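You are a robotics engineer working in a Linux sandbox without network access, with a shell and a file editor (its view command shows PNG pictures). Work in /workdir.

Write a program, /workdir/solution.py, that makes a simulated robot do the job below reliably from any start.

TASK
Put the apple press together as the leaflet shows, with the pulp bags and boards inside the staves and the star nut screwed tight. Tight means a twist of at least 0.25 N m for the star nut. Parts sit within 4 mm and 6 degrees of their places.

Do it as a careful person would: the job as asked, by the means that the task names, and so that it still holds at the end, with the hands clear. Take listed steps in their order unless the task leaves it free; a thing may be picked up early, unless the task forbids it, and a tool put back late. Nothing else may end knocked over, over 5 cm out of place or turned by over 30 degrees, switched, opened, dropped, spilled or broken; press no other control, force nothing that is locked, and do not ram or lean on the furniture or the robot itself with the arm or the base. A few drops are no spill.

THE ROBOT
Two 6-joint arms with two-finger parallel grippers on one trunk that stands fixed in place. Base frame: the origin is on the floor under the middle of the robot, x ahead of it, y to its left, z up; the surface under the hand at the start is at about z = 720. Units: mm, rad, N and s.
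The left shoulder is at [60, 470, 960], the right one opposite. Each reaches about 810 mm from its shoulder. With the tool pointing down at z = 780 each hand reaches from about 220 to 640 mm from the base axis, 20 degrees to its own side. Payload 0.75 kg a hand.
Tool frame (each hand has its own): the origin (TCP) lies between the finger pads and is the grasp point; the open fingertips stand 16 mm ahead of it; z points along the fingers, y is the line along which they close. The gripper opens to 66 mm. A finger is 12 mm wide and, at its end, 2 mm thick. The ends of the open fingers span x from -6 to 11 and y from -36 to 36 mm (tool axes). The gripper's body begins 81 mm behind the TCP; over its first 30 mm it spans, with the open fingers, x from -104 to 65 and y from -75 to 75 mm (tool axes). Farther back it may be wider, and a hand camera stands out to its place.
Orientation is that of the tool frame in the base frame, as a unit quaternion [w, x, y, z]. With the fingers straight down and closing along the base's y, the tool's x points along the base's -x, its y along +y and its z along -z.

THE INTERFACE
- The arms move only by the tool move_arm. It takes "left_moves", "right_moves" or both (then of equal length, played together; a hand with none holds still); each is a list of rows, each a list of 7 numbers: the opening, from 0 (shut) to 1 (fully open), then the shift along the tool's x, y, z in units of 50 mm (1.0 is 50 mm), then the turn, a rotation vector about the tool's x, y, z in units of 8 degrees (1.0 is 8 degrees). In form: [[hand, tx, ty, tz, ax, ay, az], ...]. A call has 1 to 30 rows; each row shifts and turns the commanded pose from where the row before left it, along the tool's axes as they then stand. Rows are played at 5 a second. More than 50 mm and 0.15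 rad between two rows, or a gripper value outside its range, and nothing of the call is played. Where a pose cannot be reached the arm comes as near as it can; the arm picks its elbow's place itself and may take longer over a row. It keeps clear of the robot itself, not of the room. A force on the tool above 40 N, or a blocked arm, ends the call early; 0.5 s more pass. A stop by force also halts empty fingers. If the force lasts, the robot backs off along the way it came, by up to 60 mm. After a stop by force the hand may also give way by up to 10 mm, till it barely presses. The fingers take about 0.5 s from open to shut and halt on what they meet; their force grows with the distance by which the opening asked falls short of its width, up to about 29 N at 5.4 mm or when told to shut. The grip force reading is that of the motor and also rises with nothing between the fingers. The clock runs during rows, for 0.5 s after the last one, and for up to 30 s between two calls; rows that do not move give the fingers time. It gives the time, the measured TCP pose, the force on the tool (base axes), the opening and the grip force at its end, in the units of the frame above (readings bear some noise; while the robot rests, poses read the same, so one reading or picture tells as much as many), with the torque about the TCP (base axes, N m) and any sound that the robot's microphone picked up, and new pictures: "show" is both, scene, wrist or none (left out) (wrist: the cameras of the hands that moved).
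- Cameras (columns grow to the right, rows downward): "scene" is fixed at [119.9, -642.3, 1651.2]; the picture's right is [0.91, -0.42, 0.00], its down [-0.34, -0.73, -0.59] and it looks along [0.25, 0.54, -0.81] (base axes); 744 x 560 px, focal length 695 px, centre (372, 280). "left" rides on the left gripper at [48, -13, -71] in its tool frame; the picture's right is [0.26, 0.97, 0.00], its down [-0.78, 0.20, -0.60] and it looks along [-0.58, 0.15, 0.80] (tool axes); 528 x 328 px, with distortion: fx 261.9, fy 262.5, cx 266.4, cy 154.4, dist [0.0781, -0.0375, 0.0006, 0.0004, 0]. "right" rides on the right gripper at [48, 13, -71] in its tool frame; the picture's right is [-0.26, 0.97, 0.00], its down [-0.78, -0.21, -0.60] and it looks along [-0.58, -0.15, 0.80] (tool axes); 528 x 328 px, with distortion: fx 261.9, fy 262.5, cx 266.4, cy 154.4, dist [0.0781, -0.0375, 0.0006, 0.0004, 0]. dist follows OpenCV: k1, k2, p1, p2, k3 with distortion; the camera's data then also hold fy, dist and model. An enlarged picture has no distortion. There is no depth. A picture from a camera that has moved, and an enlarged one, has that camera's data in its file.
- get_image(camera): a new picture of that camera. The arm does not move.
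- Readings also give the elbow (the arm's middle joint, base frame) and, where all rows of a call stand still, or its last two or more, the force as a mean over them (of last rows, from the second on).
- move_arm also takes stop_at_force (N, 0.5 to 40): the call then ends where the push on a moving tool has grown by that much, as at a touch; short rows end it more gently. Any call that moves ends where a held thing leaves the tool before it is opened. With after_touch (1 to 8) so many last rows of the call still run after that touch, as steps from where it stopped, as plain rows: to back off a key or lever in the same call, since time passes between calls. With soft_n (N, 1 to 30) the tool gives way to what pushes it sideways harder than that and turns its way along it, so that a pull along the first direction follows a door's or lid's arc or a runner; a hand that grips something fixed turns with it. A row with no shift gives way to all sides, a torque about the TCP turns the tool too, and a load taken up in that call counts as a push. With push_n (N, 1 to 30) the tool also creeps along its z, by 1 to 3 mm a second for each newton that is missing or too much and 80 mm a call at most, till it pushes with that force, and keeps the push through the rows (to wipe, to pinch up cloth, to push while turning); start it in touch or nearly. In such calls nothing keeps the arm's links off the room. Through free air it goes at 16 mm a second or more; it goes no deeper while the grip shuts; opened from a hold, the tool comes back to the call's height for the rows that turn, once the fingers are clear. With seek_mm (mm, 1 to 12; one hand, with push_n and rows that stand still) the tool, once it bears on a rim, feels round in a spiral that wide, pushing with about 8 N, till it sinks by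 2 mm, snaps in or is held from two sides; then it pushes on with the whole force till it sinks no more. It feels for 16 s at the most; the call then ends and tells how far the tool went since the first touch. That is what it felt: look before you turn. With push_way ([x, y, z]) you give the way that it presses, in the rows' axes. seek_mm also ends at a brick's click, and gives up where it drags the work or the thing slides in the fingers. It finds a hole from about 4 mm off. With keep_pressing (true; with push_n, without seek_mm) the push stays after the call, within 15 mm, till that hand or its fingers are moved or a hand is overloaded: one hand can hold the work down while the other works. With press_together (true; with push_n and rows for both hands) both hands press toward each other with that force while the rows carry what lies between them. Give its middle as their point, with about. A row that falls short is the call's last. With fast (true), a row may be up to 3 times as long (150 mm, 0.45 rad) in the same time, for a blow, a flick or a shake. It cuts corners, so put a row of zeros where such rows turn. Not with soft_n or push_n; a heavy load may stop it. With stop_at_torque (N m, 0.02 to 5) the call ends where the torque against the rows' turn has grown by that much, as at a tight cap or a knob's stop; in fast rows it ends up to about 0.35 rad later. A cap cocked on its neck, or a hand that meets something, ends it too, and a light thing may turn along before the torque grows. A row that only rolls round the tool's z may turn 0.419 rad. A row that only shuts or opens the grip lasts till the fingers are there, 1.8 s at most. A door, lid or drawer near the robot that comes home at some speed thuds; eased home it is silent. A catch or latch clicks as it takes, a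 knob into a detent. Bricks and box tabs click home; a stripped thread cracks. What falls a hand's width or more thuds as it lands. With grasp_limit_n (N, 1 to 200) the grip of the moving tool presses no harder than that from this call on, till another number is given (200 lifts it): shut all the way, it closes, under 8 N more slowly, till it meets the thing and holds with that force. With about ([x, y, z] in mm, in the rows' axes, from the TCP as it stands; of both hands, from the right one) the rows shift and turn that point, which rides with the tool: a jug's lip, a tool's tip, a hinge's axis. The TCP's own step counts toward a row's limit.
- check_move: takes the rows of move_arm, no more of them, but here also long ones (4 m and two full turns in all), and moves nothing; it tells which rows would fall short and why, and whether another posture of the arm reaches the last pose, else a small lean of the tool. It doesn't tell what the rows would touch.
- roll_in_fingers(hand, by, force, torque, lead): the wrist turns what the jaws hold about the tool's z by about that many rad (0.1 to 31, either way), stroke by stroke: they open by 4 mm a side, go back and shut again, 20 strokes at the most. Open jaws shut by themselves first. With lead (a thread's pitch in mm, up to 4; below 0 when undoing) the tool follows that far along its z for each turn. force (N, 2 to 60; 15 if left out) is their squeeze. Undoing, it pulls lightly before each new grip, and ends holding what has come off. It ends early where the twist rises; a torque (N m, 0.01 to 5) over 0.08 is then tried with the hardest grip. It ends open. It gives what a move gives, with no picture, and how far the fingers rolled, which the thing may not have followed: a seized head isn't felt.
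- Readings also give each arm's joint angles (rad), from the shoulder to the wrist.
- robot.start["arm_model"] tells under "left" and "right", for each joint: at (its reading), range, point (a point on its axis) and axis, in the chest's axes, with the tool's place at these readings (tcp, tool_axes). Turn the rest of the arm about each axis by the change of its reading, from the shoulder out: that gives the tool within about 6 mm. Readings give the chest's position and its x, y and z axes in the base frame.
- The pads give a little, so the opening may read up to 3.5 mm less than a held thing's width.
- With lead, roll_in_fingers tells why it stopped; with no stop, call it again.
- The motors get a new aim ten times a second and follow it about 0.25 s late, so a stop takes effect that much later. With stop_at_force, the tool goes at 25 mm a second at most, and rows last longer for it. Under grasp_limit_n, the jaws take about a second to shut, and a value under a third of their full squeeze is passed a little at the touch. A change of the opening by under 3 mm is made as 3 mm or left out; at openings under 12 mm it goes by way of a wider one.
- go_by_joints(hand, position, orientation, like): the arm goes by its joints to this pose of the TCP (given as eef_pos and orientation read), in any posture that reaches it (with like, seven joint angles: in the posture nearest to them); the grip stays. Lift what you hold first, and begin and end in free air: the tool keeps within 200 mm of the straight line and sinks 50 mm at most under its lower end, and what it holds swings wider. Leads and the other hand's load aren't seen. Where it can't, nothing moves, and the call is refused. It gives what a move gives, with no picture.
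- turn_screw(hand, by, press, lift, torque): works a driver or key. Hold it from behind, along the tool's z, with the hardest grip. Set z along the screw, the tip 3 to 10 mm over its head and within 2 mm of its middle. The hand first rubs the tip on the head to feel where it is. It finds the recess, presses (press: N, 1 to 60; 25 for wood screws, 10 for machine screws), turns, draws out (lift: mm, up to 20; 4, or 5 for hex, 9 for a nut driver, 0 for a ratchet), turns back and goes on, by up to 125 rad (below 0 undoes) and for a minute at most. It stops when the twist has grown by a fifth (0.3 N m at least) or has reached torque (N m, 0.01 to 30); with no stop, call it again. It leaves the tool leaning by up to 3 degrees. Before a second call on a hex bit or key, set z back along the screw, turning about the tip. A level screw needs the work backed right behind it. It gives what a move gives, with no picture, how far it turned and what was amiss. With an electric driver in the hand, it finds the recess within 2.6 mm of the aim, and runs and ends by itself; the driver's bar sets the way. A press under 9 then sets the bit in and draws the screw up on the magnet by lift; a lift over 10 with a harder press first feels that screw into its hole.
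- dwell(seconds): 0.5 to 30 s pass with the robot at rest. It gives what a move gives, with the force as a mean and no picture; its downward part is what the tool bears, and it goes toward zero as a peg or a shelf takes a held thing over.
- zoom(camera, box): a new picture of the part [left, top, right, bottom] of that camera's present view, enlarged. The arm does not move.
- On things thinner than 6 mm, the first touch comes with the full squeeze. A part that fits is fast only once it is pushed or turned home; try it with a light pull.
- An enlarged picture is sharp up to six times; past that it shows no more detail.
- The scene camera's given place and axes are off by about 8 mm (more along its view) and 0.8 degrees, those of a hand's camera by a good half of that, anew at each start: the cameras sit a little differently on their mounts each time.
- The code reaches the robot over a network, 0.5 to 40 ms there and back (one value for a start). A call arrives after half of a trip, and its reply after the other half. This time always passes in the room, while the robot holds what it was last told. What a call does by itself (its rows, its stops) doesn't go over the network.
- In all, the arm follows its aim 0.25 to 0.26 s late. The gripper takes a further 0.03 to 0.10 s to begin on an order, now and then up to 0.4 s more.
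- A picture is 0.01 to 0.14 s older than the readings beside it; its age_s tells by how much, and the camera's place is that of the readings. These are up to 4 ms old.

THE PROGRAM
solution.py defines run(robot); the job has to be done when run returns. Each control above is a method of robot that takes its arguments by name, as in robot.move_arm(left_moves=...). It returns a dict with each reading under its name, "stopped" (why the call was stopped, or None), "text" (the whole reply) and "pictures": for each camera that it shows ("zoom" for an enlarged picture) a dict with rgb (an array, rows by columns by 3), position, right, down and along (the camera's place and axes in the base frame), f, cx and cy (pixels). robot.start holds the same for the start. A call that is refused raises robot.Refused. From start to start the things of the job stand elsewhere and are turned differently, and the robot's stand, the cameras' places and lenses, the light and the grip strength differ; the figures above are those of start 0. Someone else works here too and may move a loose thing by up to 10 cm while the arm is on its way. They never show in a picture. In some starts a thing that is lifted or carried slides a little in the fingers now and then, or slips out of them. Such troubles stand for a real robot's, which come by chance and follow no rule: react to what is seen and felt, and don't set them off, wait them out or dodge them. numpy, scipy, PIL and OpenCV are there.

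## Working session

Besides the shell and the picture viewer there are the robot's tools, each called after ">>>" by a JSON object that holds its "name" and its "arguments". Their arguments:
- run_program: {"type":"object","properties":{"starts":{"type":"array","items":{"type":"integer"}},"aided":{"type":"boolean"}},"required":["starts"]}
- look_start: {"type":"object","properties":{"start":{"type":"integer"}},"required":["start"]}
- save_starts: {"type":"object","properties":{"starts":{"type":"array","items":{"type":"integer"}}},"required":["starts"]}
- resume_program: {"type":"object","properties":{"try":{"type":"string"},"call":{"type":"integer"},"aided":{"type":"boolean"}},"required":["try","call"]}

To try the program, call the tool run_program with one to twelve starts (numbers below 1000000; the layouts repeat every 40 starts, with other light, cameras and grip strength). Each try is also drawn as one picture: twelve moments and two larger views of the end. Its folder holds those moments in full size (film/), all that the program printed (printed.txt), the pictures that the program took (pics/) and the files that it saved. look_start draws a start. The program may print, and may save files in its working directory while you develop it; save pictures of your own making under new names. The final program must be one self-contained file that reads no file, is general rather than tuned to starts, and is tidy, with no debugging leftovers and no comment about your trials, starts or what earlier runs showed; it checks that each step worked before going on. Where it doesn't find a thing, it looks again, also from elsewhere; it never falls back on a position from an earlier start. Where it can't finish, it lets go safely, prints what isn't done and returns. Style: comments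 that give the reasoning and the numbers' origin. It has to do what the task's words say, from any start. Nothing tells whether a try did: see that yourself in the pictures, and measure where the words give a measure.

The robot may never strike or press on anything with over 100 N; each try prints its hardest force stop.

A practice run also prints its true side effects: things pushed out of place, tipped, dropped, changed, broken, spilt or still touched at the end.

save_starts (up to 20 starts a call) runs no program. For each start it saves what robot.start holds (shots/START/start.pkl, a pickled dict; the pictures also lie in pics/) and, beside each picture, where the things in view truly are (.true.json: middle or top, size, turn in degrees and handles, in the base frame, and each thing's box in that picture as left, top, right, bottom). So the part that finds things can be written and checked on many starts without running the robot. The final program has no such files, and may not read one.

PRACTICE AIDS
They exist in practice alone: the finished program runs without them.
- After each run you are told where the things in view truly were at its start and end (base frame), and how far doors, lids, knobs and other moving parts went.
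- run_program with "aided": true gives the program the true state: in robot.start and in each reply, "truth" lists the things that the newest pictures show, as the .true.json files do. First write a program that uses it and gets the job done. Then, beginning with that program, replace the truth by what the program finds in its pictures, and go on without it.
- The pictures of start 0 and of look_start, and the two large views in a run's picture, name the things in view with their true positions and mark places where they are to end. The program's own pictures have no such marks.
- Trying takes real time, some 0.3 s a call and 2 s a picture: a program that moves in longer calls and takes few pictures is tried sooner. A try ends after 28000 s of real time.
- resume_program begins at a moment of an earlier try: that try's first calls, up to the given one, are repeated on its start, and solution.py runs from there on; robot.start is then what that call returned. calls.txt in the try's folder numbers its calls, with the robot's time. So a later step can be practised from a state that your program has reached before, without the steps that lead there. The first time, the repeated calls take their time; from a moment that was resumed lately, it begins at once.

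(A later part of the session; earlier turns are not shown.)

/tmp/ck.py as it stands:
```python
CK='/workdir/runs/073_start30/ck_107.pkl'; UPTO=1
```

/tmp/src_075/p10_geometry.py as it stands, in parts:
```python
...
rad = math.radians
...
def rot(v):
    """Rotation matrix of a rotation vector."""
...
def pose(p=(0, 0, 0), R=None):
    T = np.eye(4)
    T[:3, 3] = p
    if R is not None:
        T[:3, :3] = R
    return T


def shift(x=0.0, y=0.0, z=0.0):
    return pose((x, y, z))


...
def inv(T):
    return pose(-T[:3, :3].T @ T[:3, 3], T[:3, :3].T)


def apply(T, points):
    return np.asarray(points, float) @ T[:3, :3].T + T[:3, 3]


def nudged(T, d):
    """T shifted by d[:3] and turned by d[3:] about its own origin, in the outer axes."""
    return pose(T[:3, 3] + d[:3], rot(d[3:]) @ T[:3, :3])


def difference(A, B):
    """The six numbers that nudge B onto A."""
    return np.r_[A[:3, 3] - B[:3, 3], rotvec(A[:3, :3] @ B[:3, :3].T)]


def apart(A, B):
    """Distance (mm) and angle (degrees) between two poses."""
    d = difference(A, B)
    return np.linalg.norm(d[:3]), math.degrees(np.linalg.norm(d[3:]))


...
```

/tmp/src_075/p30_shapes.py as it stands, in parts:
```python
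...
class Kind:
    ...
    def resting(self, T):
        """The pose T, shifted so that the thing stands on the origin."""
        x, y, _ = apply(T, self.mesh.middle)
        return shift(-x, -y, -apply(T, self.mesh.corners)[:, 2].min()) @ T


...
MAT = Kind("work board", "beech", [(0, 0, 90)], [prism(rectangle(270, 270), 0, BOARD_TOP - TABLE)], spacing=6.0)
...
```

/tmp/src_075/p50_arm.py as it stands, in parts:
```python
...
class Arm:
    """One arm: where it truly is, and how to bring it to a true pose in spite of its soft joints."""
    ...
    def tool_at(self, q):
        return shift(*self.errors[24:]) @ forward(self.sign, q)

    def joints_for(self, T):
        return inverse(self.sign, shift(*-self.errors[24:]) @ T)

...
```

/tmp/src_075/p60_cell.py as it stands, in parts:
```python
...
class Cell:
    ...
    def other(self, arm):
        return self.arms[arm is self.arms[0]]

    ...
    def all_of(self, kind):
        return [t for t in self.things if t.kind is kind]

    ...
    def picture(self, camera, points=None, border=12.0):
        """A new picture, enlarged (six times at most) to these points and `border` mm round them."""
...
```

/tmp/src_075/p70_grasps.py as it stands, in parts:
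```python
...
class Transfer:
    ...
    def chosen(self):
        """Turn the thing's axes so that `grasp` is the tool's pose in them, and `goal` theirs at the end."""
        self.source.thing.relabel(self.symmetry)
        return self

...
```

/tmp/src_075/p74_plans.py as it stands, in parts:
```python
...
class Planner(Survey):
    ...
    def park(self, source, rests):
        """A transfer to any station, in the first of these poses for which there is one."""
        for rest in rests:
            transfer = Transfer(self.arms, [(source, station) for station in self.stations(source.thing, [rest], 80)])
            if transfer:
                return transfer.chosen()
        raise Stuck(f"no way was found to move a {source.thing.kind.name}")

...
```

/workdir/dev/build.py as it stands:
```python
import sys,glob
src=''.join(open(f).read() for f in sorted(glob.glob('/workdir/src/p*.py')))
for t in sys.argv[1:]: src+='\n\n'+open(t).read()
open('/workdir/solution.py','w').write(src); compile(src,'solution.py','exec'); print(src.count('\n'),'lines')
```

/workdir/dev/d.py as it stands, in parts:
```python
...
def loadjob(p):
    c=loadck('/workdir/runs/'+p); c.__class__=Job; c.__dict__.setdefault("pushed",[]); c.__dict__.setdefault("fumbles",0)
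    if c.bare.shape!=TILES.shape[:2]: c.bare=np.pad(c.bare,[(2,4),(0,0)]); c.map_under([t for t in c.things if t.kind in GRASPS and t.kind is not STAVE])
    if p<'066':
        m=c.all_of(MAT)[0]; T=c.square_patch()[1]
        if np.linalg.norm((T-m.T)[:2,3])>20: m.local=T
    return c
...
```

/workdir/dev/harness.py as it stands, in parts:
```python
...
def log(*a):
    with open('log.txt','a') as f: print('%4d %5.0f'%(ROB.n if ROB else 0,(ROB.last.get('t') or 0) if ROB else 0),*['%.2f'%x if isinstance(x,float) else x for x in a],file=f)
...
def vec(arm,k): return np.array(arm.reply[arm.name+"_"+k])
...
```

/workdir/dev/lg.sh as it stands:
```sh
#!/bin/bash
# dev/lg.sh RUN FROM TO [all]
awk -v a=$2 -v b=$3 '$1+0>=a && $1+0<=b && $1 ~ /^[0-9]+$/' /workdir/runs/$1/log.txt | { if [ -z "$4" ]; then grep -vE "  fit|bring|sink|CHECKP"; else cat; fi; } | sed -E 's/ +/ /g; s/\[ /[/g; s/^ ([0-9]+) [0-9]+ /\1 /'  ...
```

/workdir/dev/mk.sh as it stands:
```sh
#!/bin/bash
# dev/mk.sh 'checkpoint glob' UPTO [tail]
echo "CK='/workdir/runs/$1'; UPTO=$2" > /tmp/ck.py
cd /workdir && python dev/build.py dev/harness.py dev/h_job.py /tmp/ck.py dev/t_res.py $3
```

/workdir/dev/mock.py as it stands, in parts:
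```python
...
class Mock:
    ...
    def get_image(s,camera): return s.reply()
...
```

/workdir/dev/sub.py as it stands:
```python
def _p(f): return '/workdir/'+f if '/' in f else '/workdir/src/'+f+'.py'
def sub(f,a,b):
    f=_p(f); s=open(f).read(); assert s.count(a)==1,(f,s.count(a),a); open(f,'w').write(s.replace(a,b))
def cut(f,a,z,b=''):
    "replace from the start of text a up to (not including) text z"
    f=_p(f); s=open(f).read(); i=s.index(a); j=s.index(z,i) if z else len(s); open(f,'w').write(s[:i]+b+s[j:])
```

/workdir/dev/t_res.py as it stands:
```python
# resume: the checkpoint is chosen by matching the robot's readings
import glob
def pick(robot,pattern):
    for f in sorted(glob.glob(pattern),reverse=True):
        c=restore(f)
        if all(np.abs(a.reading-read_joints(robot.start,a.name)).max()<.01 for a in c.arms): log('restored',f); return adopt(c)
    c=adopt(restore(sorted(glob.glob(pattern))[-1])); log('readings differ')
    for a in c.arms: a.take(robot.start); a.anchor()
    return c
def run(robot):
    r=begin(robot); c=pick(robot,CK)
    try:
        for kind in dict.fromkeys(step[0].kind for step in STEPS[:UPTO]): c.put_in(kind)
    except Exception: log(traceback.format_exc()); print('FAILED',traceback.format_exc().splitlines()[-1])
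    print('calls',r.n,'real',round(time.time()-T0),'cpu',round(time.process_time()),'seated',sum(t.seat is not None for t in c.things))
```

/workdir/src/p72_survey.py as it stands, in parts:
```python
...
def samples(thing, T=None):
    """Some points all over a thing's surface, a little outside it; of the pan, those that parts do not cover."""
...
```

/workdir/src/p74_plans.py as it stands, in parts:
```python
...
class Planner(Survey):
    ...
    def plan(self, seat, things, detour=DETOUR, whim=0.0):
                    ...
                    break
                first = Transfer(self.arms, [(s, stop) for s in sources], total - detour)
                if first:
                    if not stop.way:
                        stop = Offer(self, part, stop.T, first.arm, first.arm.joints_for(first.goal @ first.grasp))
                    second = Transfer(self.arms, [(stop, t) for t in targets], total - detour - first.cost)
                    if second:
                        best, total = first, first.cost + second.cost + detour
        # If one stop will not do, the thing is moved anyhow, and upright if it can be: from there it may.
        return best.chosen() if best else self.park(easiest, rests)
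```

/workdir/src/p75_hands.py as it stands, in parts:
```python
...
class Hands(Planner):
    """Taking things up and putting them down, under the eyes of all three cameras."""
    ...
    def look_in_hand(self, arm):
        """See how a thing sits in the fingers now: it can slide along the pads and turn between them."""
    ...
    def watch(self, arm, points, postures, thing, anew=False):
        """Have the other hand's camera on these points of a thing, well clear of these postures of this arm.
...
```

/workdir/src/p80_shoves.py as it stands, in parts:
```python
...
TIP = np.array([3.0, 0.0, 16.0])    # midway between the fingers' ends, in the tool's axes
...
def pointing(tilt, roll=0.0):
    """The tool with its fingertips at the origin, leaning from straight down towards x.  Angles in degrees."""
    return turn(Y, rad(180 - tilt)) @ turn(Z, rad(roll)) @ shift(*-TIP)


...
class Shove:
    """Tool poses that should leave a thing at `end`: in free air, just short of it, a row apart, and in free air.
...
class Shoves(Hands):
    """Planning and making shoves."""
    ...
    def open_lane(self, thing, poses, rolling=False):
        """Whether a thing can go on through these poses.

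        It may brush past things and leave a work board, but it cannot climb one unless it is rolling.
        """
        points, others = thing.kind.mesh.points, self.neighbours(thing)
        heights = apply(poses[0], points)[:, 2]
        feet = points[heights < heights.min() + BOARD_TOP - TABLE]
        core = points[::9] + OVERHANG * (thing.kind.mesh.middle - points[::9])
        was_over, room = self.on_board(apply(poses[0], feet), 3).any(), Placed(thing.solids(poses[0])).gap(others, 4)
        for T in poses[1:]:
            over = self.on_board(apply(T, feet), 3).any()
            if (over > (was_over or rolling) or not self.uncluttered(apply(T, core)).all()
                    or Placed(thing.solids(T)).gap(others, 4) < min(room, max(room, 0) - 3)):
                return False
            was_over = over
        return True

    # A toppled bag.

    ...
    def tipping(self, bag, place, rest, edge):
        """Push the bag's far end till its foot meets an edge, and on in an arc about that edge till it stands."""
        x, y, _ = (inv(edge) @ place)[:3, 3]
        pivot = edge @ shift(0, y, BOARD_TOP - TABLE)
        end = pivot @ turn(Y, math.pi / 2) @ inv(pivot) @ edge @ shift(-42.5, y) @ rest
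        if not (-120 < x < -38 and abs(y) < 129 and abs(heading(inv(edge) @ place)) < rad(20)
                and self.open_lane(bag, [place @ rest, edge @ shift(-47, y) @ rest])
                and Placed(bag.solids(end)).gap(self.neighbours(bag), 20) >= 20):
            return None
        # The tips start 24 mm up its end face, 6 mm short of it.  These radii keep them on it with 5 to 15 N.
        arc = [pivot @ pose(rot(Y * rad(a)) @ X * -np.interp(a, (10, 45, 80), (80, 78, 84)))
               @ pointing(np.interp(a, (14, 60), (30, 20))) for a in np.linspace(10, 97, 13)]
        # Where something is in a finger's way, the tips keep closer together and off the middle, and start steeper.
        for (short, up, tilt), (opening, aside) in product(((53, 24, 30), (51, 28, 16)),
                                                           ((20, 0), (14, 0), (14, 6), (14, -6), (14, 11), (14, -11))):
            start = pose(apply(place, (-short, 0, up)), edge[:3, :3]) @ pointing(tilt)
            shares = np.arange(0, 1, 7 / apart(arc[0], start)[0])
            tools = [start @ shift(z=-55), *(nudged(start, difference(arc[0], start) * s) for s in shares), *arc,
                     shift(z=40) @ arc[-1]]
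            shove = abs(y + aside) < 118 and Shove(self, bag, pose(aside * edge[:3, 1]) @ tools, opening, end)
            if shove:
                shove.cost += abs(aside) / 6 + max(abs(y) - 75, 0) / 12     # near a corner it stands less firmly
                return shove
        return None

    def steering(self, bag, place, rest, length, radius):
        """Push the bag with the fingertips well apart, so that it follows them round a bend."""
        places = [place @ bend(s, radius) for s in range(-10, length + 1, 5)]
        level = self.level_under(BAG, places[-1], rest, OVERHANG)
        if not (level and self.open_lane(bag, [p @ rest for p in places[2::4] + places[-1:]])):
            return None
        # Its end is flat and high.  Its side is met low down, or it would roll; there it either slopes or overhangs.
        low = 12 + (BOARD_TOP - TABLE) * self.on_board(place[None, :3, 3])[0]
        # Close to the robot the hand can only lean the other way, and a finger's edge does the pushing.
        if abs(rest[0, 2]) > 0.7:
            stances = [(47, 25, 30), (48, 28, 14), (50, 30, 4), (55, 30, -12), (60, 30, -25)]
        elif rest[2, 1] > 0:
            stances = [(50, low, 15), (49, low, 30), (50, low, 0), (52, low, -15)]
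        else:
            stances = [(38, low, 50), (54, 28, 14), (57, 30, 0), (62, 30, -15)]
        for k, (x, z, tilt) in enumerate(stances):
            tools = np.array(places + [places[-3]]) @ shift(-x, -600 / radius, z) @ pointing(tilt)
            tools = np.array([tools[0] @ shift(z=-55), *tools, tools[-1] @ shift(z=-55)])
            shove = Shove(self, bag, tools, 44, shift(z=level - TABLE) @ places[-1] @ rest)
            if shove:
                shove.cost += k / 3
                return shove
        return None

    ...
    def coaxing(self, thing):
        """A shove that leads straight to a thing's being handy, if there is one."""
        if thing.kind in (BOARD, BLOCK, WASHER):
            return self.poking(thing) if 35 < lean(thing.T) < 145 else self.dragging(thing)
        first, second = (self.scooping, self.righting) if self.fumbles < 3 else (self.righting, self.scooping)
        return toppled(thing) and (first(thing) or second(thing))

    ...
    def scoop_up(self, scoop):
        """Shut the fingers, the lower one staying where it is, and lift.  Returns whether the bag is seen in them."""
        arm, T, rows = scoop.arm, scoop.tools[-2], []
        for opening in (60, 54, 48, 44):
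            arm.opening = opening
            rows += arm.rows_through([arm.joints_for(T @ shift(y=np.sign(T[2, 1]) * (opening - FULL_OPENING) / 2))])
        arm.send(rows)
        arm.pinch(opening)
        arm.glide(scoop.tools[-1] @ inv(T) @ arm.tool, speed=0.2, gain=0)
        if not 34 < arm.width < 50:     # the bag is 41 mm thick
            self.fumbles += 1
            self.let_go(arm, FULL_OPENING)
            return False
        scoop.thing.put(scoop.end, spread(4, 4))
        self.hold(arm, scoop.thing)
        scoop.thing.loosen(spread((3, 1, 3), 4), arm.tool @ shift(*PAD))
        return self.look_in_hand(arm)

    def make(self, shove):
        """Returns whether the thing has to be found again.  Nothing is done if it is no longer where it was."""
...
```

```bash
cd /workdir; dev/lg.sh 081_start30 100 400 | grep -v "candidates\|blobs" | cut -c1-220; cat /tmp/ds1.txt; ls runs/081_start30/*.pkl
```

```text
107 restored /workdir/runs/073_start30/ck_107.pkl
107 order bag0 bag6
122 scoop_up False width 40.10 tilt 52 tips in bag [-11.06 25.04 54.63] tool z [-0.83 -0.01 -0.56] tool y [0.01 -1. -0. ] vs plan off [0. 0. 0.] [-0. 0. 0.]
122 make True scoop right bag cost 0.58 w 66.00 end [425.3 -390.99 782.74] lean 89.86 axis [0.67 -0.74 0. ] F [4.3 -1.4 -8.3]
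122 LOST bag [425.3 -390.99 782.74] held
144 identify 1.31 bag
144 examine True bag at [480.01 -470.95 762.76] -> [479.78 -458.69 762.42] up [-0. 0. 1.]
144 FOUND bag [479.78 -458.69 762.42] lean 0.06
144 plan bag0 right [479.78 -458.69 762.42] -> bag0 [458.79 77.67 750.14] cost 7.08 tilt 56 w 37.65 way [25.07 0.31 44.96]
153 take True width 38.90 of 37.65
164 arrive True off [0.6 0.73 24.21] [0.3 -0.03 -0.13] grasp off 2.4 mm 0.9 deg
165 enter True off [1.67 -1.56 5.23] [-0.23 -0.33 0.09] F [-6. -4.9 1.4]
172 deliver True off [1.31 -0.56 -0.64] [-0.23 -0.53 -0.28]
175 FILLED bag0 misfit 1.9 mm 0.0 deg
186 make True push left bag cost 4.94 w 14.00 end [354.01 -111.6 771.5 ] lean 179.53 axis [-0. 0.01 -1. ] F [0.4 -2.2 -3.1]
186 LOST bag [354.01 -111.6 771.5 ] 
193 identify 0.76 bag
193 examine False bag at [354.01 -111.6 771.5 ] -> [354.62 -88.25 772.51] up [-0.19 0.71 0.68]
202 cover 4
208 identify 1.49 bag
208 examine True bag at [345.71 -29.42 741.3 ] -> [345.89 -29.09 740.5 ] up [0. 1. -0.]
208 FOUND bag [345.89 -29.09 740.5 ] lean 90.09
218 make True push left bag cost 7.91 w 14.00 end [352.33 -91.95 771.5 ] lean 0.09 axis [-0. 0. 1.] F [2.4 -2.6 -3.3]
218 LOST bag [352.33 -91.95 771.5 ] 
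224 identify 0.72 bag
224 examine False bag at [352.33 -91.95 771.5 ] -> [359.8 -72.27 761.84] up [-0.62 -0.66 0.42]
233 cover 4
239 identify 1.53 bag
239 examine True bag at [343.03 -30.01 739.63] -> [345.35 -30.06 740.43] up [-0. 1. -0.]
239 FOUND bag [345.35 -30.06 740.43] lean 90.15
250 make True push left bag cost 10.96 w 14.00 end [351.68 -91.89 771.5 ] lean 179.85 axis [-0. 0. -1.] F [0.8 0.2 -2.8]
250 LOST bag [351.68 -91.89 771.5 ] 
252 CLOSE to other arm right [23. 40.]
256 identify 0.64 bag
256 examine False bag at [351.68 -91.89 771.5 ] -> [325.39 -59.34 741.86] up [0.31 -0.95 0.01]
267 cover 5
273 identify 1.53 bag
273 examine True bag at [343.99 -35.87 743.08] -> [344.18 -35.8 740.5 ] up [-0. 1. 0.01]
273 FOUND bag [344.18 -35.8 740.5 ] lean 89.58
283 make True push left bag cost 14.12 w 14.00 end [349.98 -92.43 771.5 ] lean 0.42 axis [0. -0.01 1. ] F [0.5 -0.6 -2.6]
283 LOST bag [349.98 -92.43 771.5 ] 
289 identify 0.76 bag
289 examine False bag at [349.98 -92.43 771.5 ] -> [344.88 -64.96 745.89] up [0. 1. 0.09]
298 cover 4
304 identify 1.50 bag
304 examine True bag at [341. -38.28 742.12] -> [341.55 -37.8 740.56] up [-0.01 1. 0. ]
304 FOUND bag [341.55 -37.8 740.56] lean 89.95
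314 make True push left bag cost 18.18 w 14.00 end [347.16 -92.55 771.5 ] lean 179.95 axis [0. -0. -1.] F [1.3 0.7 -4.6]
314 LOST bag [347.16 -92.55 771.5 ] 
320 identify 0.76 bag
320 examine False bag at [347.16 -92.55 771.5 ] -> [339.05 -64.11 742.82] up [-0.01 1. 0.02]
331 cover 5
337 identify 1.55 bag
337 examine True bag at [337.1 -37.56 741.74] -> [337.28 -36.81 740.57] up [-0. 1. -0.]
337 FOUND bag [337.28 -36.81 740.57] lean 90.08
347 make True push left bag cost 21.54 w 14.00 end [343.02 -92.89 771.5 ] lean 179.92 axis [-0. 0. -1.] F [0.8 -0.3 -3.6]
347 LOST bag [343.02 -92.89 771.5 ] 
353 identify 0.55 bag
353 examine False bag at [343.02 -92.89 771.5 ] -> [337.81 -64.55 742.79] up [-0.03 1. 0.01]
362 cover 4
368 identify 1.55 bag
368 examine True bag at [335.65 -38.69 743.42] -> [335.69 -39.03 740.5 ] up [0. 1. 0.01]
368 FOUND bag [335.69 -39.03 740.5 ] lean 89.71
368 Traceback (most recent call last):
8 layout 15 X [ 248. -117.  740.] lean 90 7s
12 layout 3 SX [ 340. -173.  750.] lean 90 15s
18 layout 15 pX [ 268. -124.  740.] lean 90 10s
23 layout 5 SX [ 274. -272.  750.] lean 90 13s
28 layout 15 X [ 263. -122.  740.] lean 90 8s
bag 25 of 30 sss! St! sssss! t! Asst! ssst! Asss! St! X St! St! Asssst! SX St! St! sSt! St! ssss! pX St! St! St! sssss! SX St! St! St! St! X St!
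runs/081_start30/ck_175.pkl
```

View /workdir/runs/081_start30/film.png

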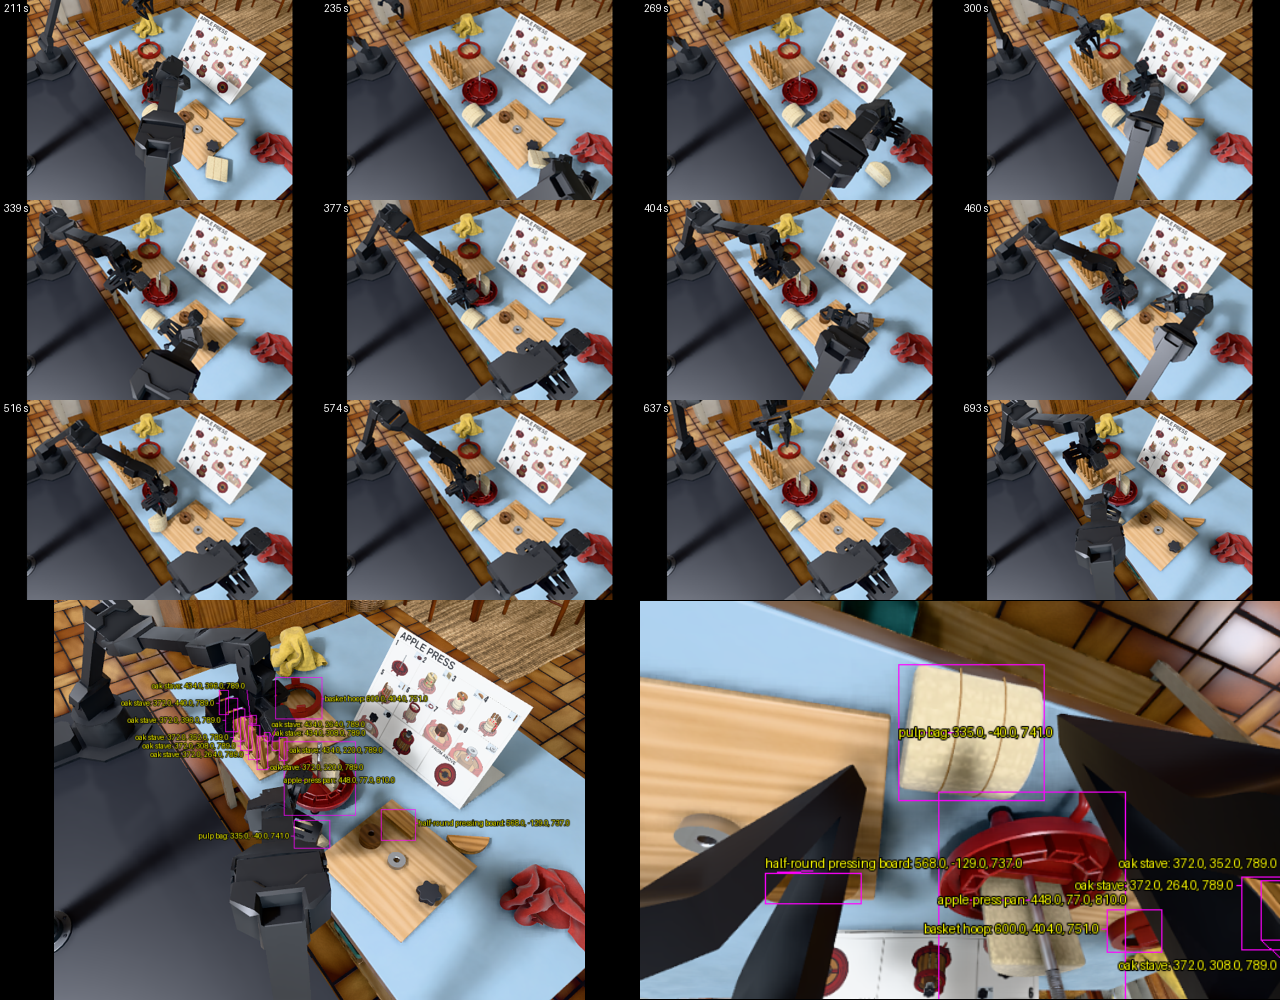

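```bash
cd /workdir && python - <<'E'
exec(open('/workdir/dev/sub.py').read())
f='p80_shoves'
sub(f,'''and lift.  Returns whether the bag is seen in them."""''','''and lift.  Returns whether they hold the bag."""''')
sub(f,'''        return self.look_in_hand(arm)

    def make''','''        return True

    def make''')
sub('p74_plans','''        # If one stop will not do, the thing is moved anyhow, and upright if it can be: from there it may.
        return best.chosen() if best else self.park(easiest, rests)''','''        # If one stop will not do, the thing is moved anyhow, and upright if it can be: from there it may.
        return best.chosen() if best else self.park(easiest, rests + [seat.kind.resting(easiest.T)] * bool(part.holder))''')
E
cat > dev/t_snap.py <<'E'
# pictures all through each shove
_mk=Shoves.make; SH=[0]
class Enough(BaseException): pass
def _snapmake(c,sh):
    _f=Arm.follow; _h=Hands.hover; ims=[]; o=c.other(sh.arm); SH[0]+=1
    def h(s,arm,*a):
        s.watch(arm,np.r_[samples(sh.thing),samples(sh.thing,sh.end)],list(arm.joints_for(sh.tools[::3])),sh.thing); return _h(s,arm,*a)
    def f(s,path,*a,**k):
        path=list(path); n=len(path); parts=[path[:n-11],path[n-11:n-8],path[n-8:n-5],path[n-5:n-3],path[n-3:n-1],path[n-1:]] if n>12 and k.get('gain')==0 and len(ims)==1 else [path]
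        for p in parts:
            _f(s,p,*a,**k)
            if k.get('gain')==0:
                log('   shove step lead %.1f'%s.lead,'tip',apply(s.tool,TIP),'behind',apply(s.tool_at(p[-1]),TIP)-apply(s.tool,TIP),'F',vec(s,'wrist_force'))
                ims.append(np.vstack([cv2.resize(c.picture(cam,np.r_[samples(sh.thing),samples(sh.thing,sh.end)],15).rgb,(300,220)) for cam in (c.scene,o.camera)]))
    Arm.follow=f; Hands.hover=h
    try: return _mk(c,sh)
    finally:
        Arm.follow=_f; Hands.hover=_h
        if ims: cv2.imwrite(f'shove{SH[0]}.jpg',np.hstack(ims)[...,::-1])
        if SH[0]>=MAXSH: raise Exception('enough')
Shoves.make=_snapmake
MAXSH=2
E
dev/mk.sh '081_start30/ck_175.pkl' 1 dev/t_snap.py; cat /tmp/dd.py
```

```text
3519 lines
import sys; A=sys.argv[1:]; __name__='x'
exec(open('/workdir/dev/dropsim.py').read())
for a in A:
    seed,i=map(int,a.split(':')); n=list(CKS)[i%10]; c,th,seat=setup(n,BAG,np.random.default_rng(seed*1000+i),[1,2])
    t0=time.time(); print(a,th.middle.round(),'flat', 'down' if th.T[2,1]>0 else 'up','axis',th.T[:2,2].round(2),[(t.kind.name,c.handy(t)) for t in c.things if t.kind in (BOARD,BLOCK,WASHER,NUT) and not c.handy(t)])
    keep=c.things; c.things=[t for t in keep if t.kind not in (BOARD,BLOCK,WASHER,NUT)]
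    quarters=[turn(Z,rad(90*k)) for k in range(4)]; edges=[footing(*c.all_of(MAT),0)[0]@q@shift(-135) for q in quarters]; place,rest=footing(th,2)
    print('   goals',[(e[:2,3].round(),[y for y in range(-105,106,30) if c.tipping(th,e@shift(-75,y),rest,e)]) for e in edges])
    print('   first pushes',[(round(math.degrees(heading(place@q))),sum(bool(c.steering(th,place@q,inv(q)@rest,*p)) for p in PUSHES)) for q in quarters],'bare plan',bool(c.righting(th)))
    c.things=keep; print('   ',solve(c,th,seat),round(time.time()-t0),flush=True)
```

>>> {"name": "resume_program", "arguments": {"try": "081_start30", "call": 175}}

```text
start 30: the program ran to its end; ended at 400 s after 81 calls; force stops 0; side effects: none; picture: runs/082_start30/film.png
truly, at the start (base frame, mm): apple press pan middle [448.0, 77.0, 810.0], turned -89.0 degrees; oak stave middle [372.0, 440.0, 789.0], turned -90.0 degrees; oak stave middle [372.0, 396.0, 789.0], turned -90.0 degrees; oak stave middle [372.0, 352.0, 789.0], turned -90.0 degrees; oak stave middle [372.0, 308.0, 789.0], turned -90.0 degrees; oak stave middle [372.0, 264.0, 789.0], turned -90.0 degrees; oak stave middle [372.0, 220.0, 789.0], turned -90.0 degrees; oak stave middle [434.0, 440.0, 789.0], turned -90.0 degrees; oak stave middle [434.0, 396.0, 789.0], turned -90.0 degrees; oak stave middle [434.0, 352.0, 789.0], turned -90.0 degrees; oak stave middle [434.0, 308.0, 789.0], turned -90.0 degrees; oak stave middle [434.0, 264.0, 789.0], turned -90.0 degrees; oak stave middle [434.0, 220.0, 789.0], turned -90.0 degrees; basket hoop middle [600.0, 404.0, 751.0], turned -115.0 degrees; pulp bag middle [345.0, -28.0, 762.0], turned -177.0 degrees; half-round pressing board middle [570.0, -125.0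, 737.0], turned -84.0 degrees
truly, at the end (base frame, mm): apple press pan middle [448.0, 77.0, 810.0], turned -89.0 degrees; oak stave middle [372.0, 440.0, 789.0], turned -90.0 degrees; oak stave middle [372.0, 396.0, 789.0], turned -90.0 degrees; oak stave middle [372.0, 352.0, 789.0], turned -90.0 degrees; oak stave middle [372.0, 264.0, 789.0], turned -90.0 degrees; oak stave middle [372.0, 220.0, 789.0], turned -90.0 degrees; oak stave middle [434.0, 440.0, 789.0], turned -90.0 degrees; oak stave middle [434.0, 396.0, 789.0], turned -90.0 degrees; oak stave middle [434.0, 352.0, 789.0], turned -90.0 degrees; oak stave middle [434.0, 308.0, 789.0], turned -90.0 degrees; oak stave middle [434.0, 264.0, 789.0], turned -90.0 degrees; oak stave middle [434.0, 220.0, 789.0], turned -90.0 degrees; basket hoop middle [600.0, 404.0, 751.0], turned -115.0 degrees; pulp bag middle [352.0, -29.0, 741.0], turned -172.0 degrees; half-round pressing board middle [569.0, -129.0, 737.0], turned -82.0 degrees; pulp bag middle [487.0, 76.0, 792.0], turned -89.0 degrees
FAILED Exception: enough
calls 256 real 258 cpu 24 seated 1
```

```bash
cd /workdir; dev/lg.sh 082_start30 175 400 | grep "shove step\|make" | cut -c1-220; python - <<'E'
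from PIL import Image
ims=[Image.open(f'/workdir/runs/082_start30/shove{n}.jpg') for n in (1,2)]
W=max(i.width for i in ims); M=Image.new('RGB',(W,880))
for k,i in enumerate(ims): M.paste(i,(0,440*k))
M.resize((W*4//5,704)).save('/tmp/v.png')
E
```

```text
187 shove step lead -0.6 tip [348.61 18.11 745.79] behind [-0. -1.51 0.54] F [4.8 -6.1 -3.3]
190 shove step lead -4.5 tip [352.29 -0.16 748.01] behind [-3.26 -3.88 4.59] F [-0.8 4.2 -3.3]
193 shove step lead -4.0 tip [354.61 -13.95 774.25] behind [-4.05 -5.13 4.05] F [-4.7 9.9 2.7]
196 shove step lead 0.2 tip [356.87 -38.82 799.55] behind [-4.12 -1.6 -0.14] F [-4.5 9.1 1.7]
199 shove step lead -1.9 tip [359.24 -56.35 807.51] behind [-4.63 -2.23 1.93] F [-4.6 9.8 0.6]
202 shove step lead -0.4 tip [360.02 -76.85 812.64] behind [-3.29 -2.43 0.36] F [-5.6 10.2 1.6]
205 shove step lead 1.1 tip [362.41 -87.02 813.49] behind [-4.6 -2.81 -1.11] F [-5.5 9.7 1.9]
208 shove step lead 2.6 tip [357.48 -91.53 854.92] behind [0.33 1.7 -2.54] F [0.9 -0.5 -3.2]
210 make True push left bag cost 4.94 w 14.00 end [354.01 -111.6 771.5 ] lean 179.53 axis [-0. 0.01 -1. ] F [0.9 -0.5 -3.2]
248 shove step lead 0.1 tip [365.94 -87.9 745.12] behind [-0.07 0.84 -0.12] F [-3.3 -2.6 2.5]
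251 shove step lead 2.6 tip [374.22 -74.81 747.48] behind [-2.26 0.39 -2.48] F [4.2 4.3 -3.8]
254 shove step lead -0.2 tip [377.71 -99.68 792.37] behind [0.41 -1.54 0.26] F [3.1 2.4 -3.8]
256 make True push right bag cost 0.18 w 44.00 end [348.64 -21.34 740.79] lean 90.00 axis [0.38 -0.92 0. ] F [3.1 2.4 -3.8]
```

View /tmp/v.png

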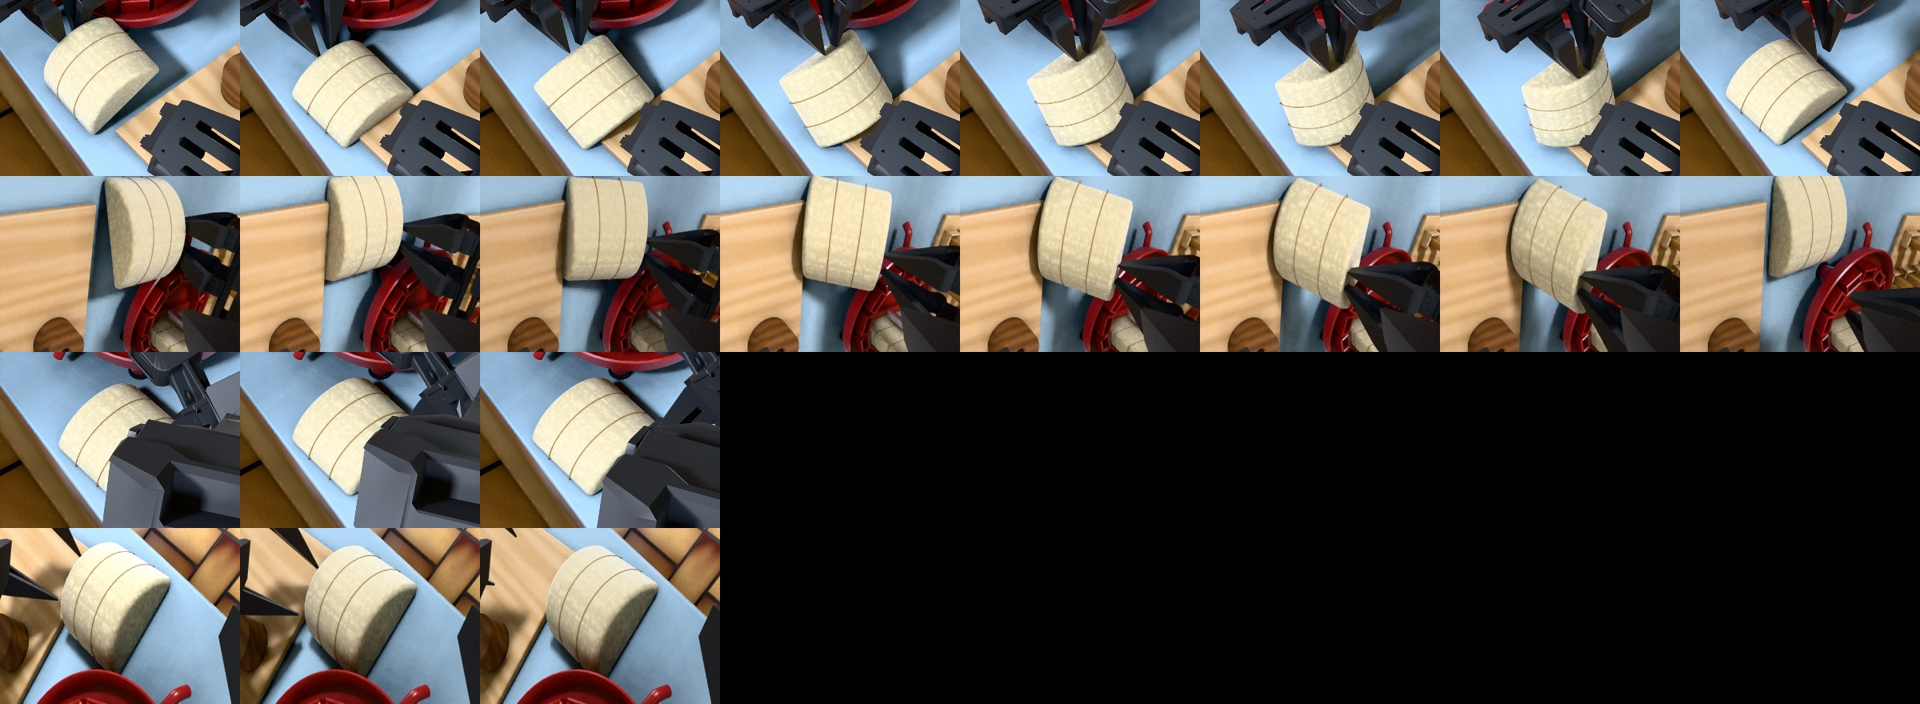

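```bash
cd /workdir && python - <<'E'
exec(open('/workdir/dev/sub.py').read())
f='p80_shoves'
cut(f,"        # Where something is in a finger's way","    def steering(",'''        # Pushed near a corner of the board it would swivel round that, so the tips bear inwards as it rises.
        inwards = np.clip(np.clip(y, -90, 90) - y, -16, 16)
        # Where something is in a finger's way, the tips keep closer together and off the middle, and start steeper.
        for (short, up, tilt), (opening, aside) in product(((53, 24, 30), (51, 28, 16)),
                                                           ((20, 0), (14, 0), (14, 6), (14, -6), (14, 11), (14, -11))):
            start = pose(apply(place, (-short, 0, up)), edge[:3, :3]) @ pointing(tilt)
            shares = np.arange(0, 1, 7 / apart(arc[0], start)[0])
            tools = [start @ shift(z=-55), *(nudged(start, difference(arc[0], start) * s) for s in shares), *arc,
                     shift(z=40) @ arc[-1]]
            asides = np.interp(range(len(tools)), (2, len(shares) + 3), (aside, inwards))
            tools = np.array([pose(offset * edge[:3, 1]) @ T for offset, T in zip(asides, tools)])
            shove = Shove(self, bag, tools, opening, end)
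            if shove:
                shove.cost += abs(aside) / 6 + max(abs(y) - 75, 0) / 12     # near a corner it stands less firmly
                return shove
        return None

''')
E
cat > /tmp/t30.py <<'E'
exec(open('/workdir/dev/d.py').read())
c=loadjob('081_start30/ck_175.pkl'); bag,=filter(toppled,c.things); s=c.coaxing(bag); print(s.cost,s.opening,s.arm.name); print(np.array([apply(T,TIP) for T in s.tools]).round().T)
m=c.all_of(MAT)[0]; print(apply(m.T,MAT.mesh.corners).round()[:4], apply(inv(m.T),bag.middle))
E
python /tmp/t30.py; sed -i 's/^MAXSH=2/MAXSH=3/' dev/t_snap.py; dev/mk.sh '081_start30/ck_175.pkl' 1 dev/t_snap.py
```

```text
5.052355930724881 14 left
[[334. 336. 337. 341. 345. 350. 355. 359. 360. 361. 361. 362. 363. 364. 365. 366. 367. 368. 368.]
 [ 53.  25.  18.  12.   5.  -1.  -3.  -7. -12. -18. -25. -32. -39. -48. -58. -68. -78. -89. -89.]
 [792. 744. 744. 743. 743. 743. 753. 762. 770. 778. 785. 793. 799. 805. 809. 812. 813. 812. 852.]]
[[ 363. -350.  720.]
 [ 363. -350.  729.]
 [ 335.  -82.  720.]
 [ 335.  -82.  729.]] [-119.6   188.58   41.52]
3523 lines
```

>>> {"name": "resume_program", "arguments": {"try": "081_start30", "call": 175}}

```text
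start 30: the program ran to its end; ended at 376 s after 63 calls; force stops 0; side effects: none; picture: runs/083_start30/film.png
truly, at the start (base frame, mm): apple press pan middle [448.0, 77.0, 810.0], turned -89.0 degrees; oak stave middle [372.0, 440.0, 789.0], turned -90.0 degrees; oak stave middle [372.0, 396.0, 789.0], turned -90.0 degrees; oak stave middle [372.0, 352.0, 789.0], turned -90.0 degrees; oak stave middle [372.0, 308.0, 789.0], turned -90.0 degrees; oak stave middle [372.0, 264.0, 789.0], turned -90.0 degrees; oak stave middle [372.0, 220.0, 789.0], turned -90.0 degrees; oak stave middle [434.0, 440.0, 789.0], turned -90.0 degrees; oak stave middle [434.0, 396.0, 789.0], turned -90.0 degrees; oak stave middle [434.0, 352.0, 789.0], turned -90.0 degrees; oak stave middle [434.0, 308.0, 789.0], turned -90.0 degrees; oak stave middle [434.0, 264.0, 789.0], turned -90.0 degrees; oak stave middle [434.0, 220.0, 789.0], turned -90.0 degrees; basket hoop middle [600.0, 404.0, 751.0], turned -115.0 degrees; pulp bag middle [345.0, -28.0, 762.0], turned -177.0 degrees; half-round pressing board middle [570.0, -125.0, 737.0], turned -84.0 degrees
truly, at the end (base frame, mm): apple press pan middle [448.0, 77.0, 810.0], turned -89.0 degrees; oak stave middle [372.0, 440.0, 789.0], turned -90.0 degrees; oak stave middle [372.0, 396.0, 789.0], turned -90.0 degrees; oak stave middle [372.0, 352.0, 789.0], turned -90.0 degrees; oak stave middle [372.0, 308.0, 789.0], turned -90.0 degrees; oak stave middle [372.0, 264.0, 789.0], turned -90.0 degrees; oak stave middle [372.0, 220.0, 789.0], turned -90.0 degrees; oak stave middle [434.0, 440.0, 789.0], turned -90.0 degrees; oak stave middle [434.0, 396.0, 789.0], turned -90.0 degrees; oak stave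 middle [434.0, 352.0, 789.0], turned -90.0 degrees; oak stave middle [434.0, 308.0, 789.0], turned -90.0 degrees; oak stave middle [434.0, 264.0, 789.0], turned -90.0 degrees; oak stave middle [434.0, 220.0, 789.0], turned -90.0 degrees; basket hoop middle [600.0, 404.0, 751.0], turned -115.0 degrees; pulp bag middle [354.0, -37.0, 741.0], turned -175.0 degrees; half-round pressing board middle [569.0, -128.0, 737.0], turned -82.0 degrees
Trying another way: no way was found to move a bag
Trying another way: no way was found to move a bag
Trying another way: no way was found to move a bag
Trying another way: no way was found to move a bag
Trying another way: no way was found to move a bag
Trying another way: no way was found to move a bag
Trying another way: no way was found to move a bag
Trying another way: no way was found to move a bag
Trying another way: no way was found to move a bag
Trying another way: no way was found to move a bag
Trying another way: no way was found to move a bag
Trying another way: no way was found to move a bag
Trying another way: no way was found to move a bag
Trying another way: no way was found to move a bag
Trying another way: no way was found to move a bag
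Trying another way: no way was found to move a bag
Trying another way: no way was found to move a bag
Trying another way: no way was found to move a bag
Trying another way: no way was found to move a bag
Trying another way: no way was found to move a bag
Trying another way: no way was found to move a bag
Trying another way: no way was found to move a bag
Trying another way: no way was found to move a bag
Trying another way: no way was found to move a bag
FAILED <run_path>.Stuck: a bag would not go into its place
calls 238 real 260 cpu 167 seated 1
```

```bash
cd /workdir; dev/lg.sh 083_start30 175 400 | grep "shove step\|make\|FOUND" | cut -c1-220; cp runs/083_start30/shove1.jpg /tmp/v.jpg; ls runs/083_start30/; ls dev/; grep -l -i "straddle" dev/*.py runs/05[45]*/solution.py
```

```text
187 shove step lead -0.3 tip [336.3 19.32 743.37] behind [0.28 -0.98 0.35] F [-4.7 4.5 2.2]
190 shove step lead -2.5 tip [358.97 0.28 749.97] behind [-4.37 -3.74 2.63] F [-1.9 4.9 -4.5]
193 shove step lead -1.3 tip [367.68 -13.04 776.98] behind [-7.17 -5.02 1.32] F [-5.3 10.9 3.9]
196 shove step lead -0.3 tip [370.25 -35.84 799.09] behind [-7.55 -3.56 0.32] F [-4.2 9.3 1.5]
199 shove step lead -1.3 tip [369.02 -56.14 808.17] behind [-4.46 -1.41 1.27] F [-4.7 9. 2.4]
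202 shove step lead -0.2 tip [371.53 -76.34 812.81] behind [-4.85 -1.92 0.19] F [-5.6 9.5 1.5]
205 shove step lead 3.0 tip [372.19 -87.83 815.43] behind [-4.43 -0.98 -3.05] F [-5.6 10.3 1.3]
208 shove step lead 3.9 tip [367.06 -91.3 856.23] behind [0.7 2.49 -3.85] F [2.9 -4.6 -3.5]
210 make True push left bag cost 5.05 w 14.00 end [354.01 -111.6 771.5 ] lean 179.53 axis [-0. 0.01 -1. ] F [2.9 -4.6 -3.5]
238 FOUND bag [353.79 -35.25 740.5 ] lean 90.20
calls.txt
dbg
film
film.png
log.txt
pics
printed.txt
shove1.jpg
solution.py
build.py
cal9.pkl
cal9.py
d.py
dropsim.py
dv.py
e_lib.py
feas.py
feas2.py
feas3.py
h_job.py
harness.py
kin1.py
lay
lg.sh
lib0.py
m.py
mat1.py
mk.sh
mock.py
mont.py
pan1.py
pan2.py
pl.py
plansim.py
plansim2.py
rp.py
rt.py
servo.py
sh1.py
sh2.py
sh3.py
shape.py
sub.py
t_corner.py
t_drop.py
t_e1.py
t_e2.py
t_e3.py
t_e4.py
t_job.py
t_n1.py
t_n2.py
t_n3.py
t_n4.py
t_res.py
t_roll.py
t_self.py
t_snap.py
t_survey.py
t_sv.py
t_sv2.py
t_tip.py
v0.py
why.py
x_bag.py
x_bag_press.py
x_board.py
x_coax.py
x_lib.py
```

View /tmp/v.jpg

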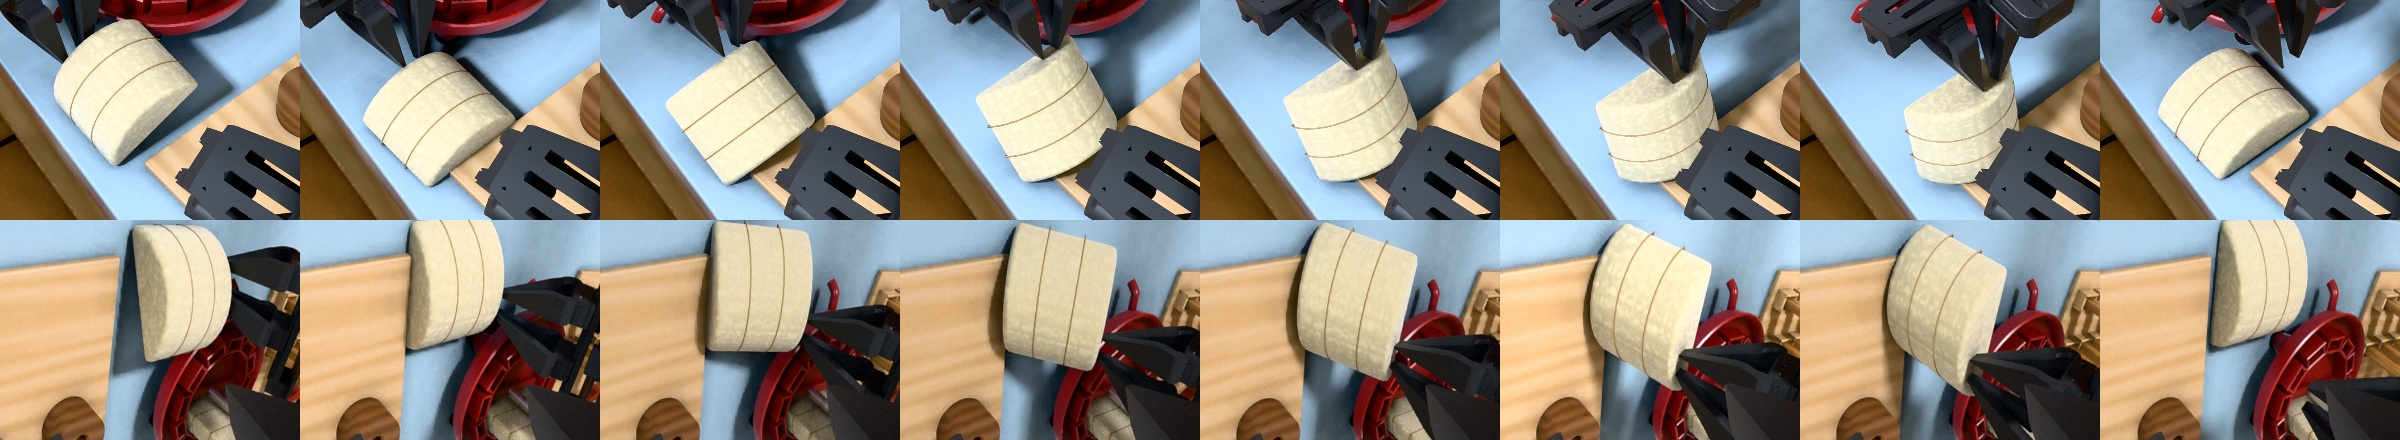

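```bash
cd /workdir && python - <<'E'
exec(open('/workdir/dev/sub.py').read())
f='p80_shoves'
sub(f,'''        arc = [pivot @ pose(rot(Y * rad(a)) @ X * -np.interp(a, (10, 45, 80), (80, 78, 84)))
               @ pointing(np.interp(a, (14, 60), (30, 20))) for a in np.linspace(10, 97, 13)]
        # Pushed near a corner of the board it would swivel round that, so the tips bear inwards as it rises.
        inwards = np.clip(np.clip(y, -90, 90) - y, -16, 16)
''','''        # It trails them by 8 to 16 degrees and stands only from 80 on, so they go well over and ease it back a little.
        arc = [pivot @ pose(rot(Y * rad(a)) @ X * -np.interp(a, (10, 45, 80, 110), (80, 78, 83, 87)))
               @ pointing(np.interp(a, (14, 60), (30, 20))) for a in (*range(10, 109, 7), 110, 107, 104)]
        inwards = np.clip(y, -115, 115) - y     # the tips keep 20 mm from the board's corner
''')
E
sed -i 's/path\[:n-11\],path\[n-11:n-8\],path\[n-8:n-5\],path\[n-5:n-3\],path\[n-3:n-1\],path\[n-1:\]/path[:n-16],path[n-16:n-9],path[n-9:n-6],path[n-6:n-4],path[n-4:n-2],path[n-2:]/; s/^MAXSH=3/MAXSH=1/' dev/t_snap.py
cat >> dev/t_snap.py <<'E'
_rn=run
def run(robot):
    _rn(robot); r=robot.get_image(camera='scene')
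E
python /tmp/t30.py;  dev/mk.sh '081_start30/ck_175.pkl' 1 dev/t_snap.py
```

```text
5.080425266868698 14 left
[[ 334.  336.  337.  339.  341.  343.  345.  348.  348.  349.  350.  350.  351.  352.  353.  354.  355.  356.  357.  358.  358.  358.  357.  357.]
 [  53.   25.   18.   12.    5.   -2.   -4.   -8.  -13.  -18.  -25.  -31.  -39.  -47.  -56.  -65.  -75.  -86.  -96. -106. -109. -105. -101. -101.]
 [ 792.  744.  744.  743.  743.  743.  752.  761.  770.  777.  784.  791.  798.  803.  807.  811.  813.  814.  813.  811.  811.  812.  813.  853.]]
[[ 363. -350.  720.]
 [ 363. -350.  729.]
 [ 335.  -82.  720.]
 [ 335.  -82.  729.]] [-119.6   188.58   41.52]
3526 lines
```

>>> {"name": "resume_program", "arguments": {"try": "081_start30", "call": 175}}

```text
start 30: the program ran to its end; ended at 331 s after 35 calls; force stops 0; side effects: none; picture: runs/084_start30/film.png
truly, at the start (base frame, mm): apple press pan middle [448.0, 77.0, 810.0], turned -89.0 degrees; oak stave middle [372.0, 440.0, 789.0], turned -90.0 degrees; oak stave middle [372.0, 396.0, 789.0], turned -90.0 degrees; oak stave middle [372.0, 352.0, 789.0], turned -90.0 degrees; oak stave middle [372.0, 308.0, 789.0], turned -90.0 degrees; oak stave middle [372.0, 264.0, 789.0], turned -90.0 degrees; oak stave middle [372.0, 220.0, 789.0], turned -90.0 degrees; oak stave middle [434.0, 440.0, 789.0], turned -90.0 degrees; oak stave middle [434.0, 396.0, 789.0], turned -90.0 degrees; oak stave middle [434.0, 352.0, 789.0], turned -90.0 degrees; oak stave middle [434.0, 308.0, 789.0], turned -90.0 degrees; oak stave middle [434.0, 264.0, 789.0], turned -90.0 degrees; oak stave middle [434.0, 220.0, 789.0], turned -90.0 degrees; basket hoop middle [600.0, 404.0, 751.0],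 turned -115.0 degrees; pulp bag middle [345.0, -28.0, 762.0], turned -177.0 degrees; half-round pressing board middle [570.0, -125.0, 737.0], turned -84.0 degrees
truly, at the end (base frame, mm): apple press pan middle [448.0, 77.0, 810.0], turned -89.0 degrees; oak stave middle [372.0, 440.0, 789.0], turned -90.0 degrees; oak stave middle [372.0, 396.0, 789.0], turned -90.0 degrees; oak stave middle [372.0, 352.0, 789.0], turned -90.0 degrees; oak stave middle [372.0, 308.0, 789.0], turned -90.0 degrees; oak stave middle [372.0, 264.0, 789.0], turned -90.0 degrees; oak stave middle [372.0, 220.0, 789.0], turned -90.0 degrees; oak stave middle [434.0, 440.0, 789.0], turned -90.0 degrees; oak stave middle [434.0, 396.0, 789.0], turned -90.0 degrees; oak stave middle [434.0, 352.0, 789.0], turned -90.0 degrees; oak stave middle [434.0, 308.0, 789.0], turned -90.0 degrees; oak stave middle [434.0, 264.0, 789.0], turned -90.0 degrees; oak stave middle [434.0, 220.0, 789.0], turned -90.0 degrees; basket hoop middle [600.0, 404.0, 751.0], turned -115.0 degrees; pulp bag middle [351.0, -39.0, 741.0], turned -173.0 degrees; half-round pressing board middle [568.0, -129.0, 737.0], turned -82.0 degrees
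FAILED Exception: enough
calls 209 real 47 cpu 2 seated 1
```

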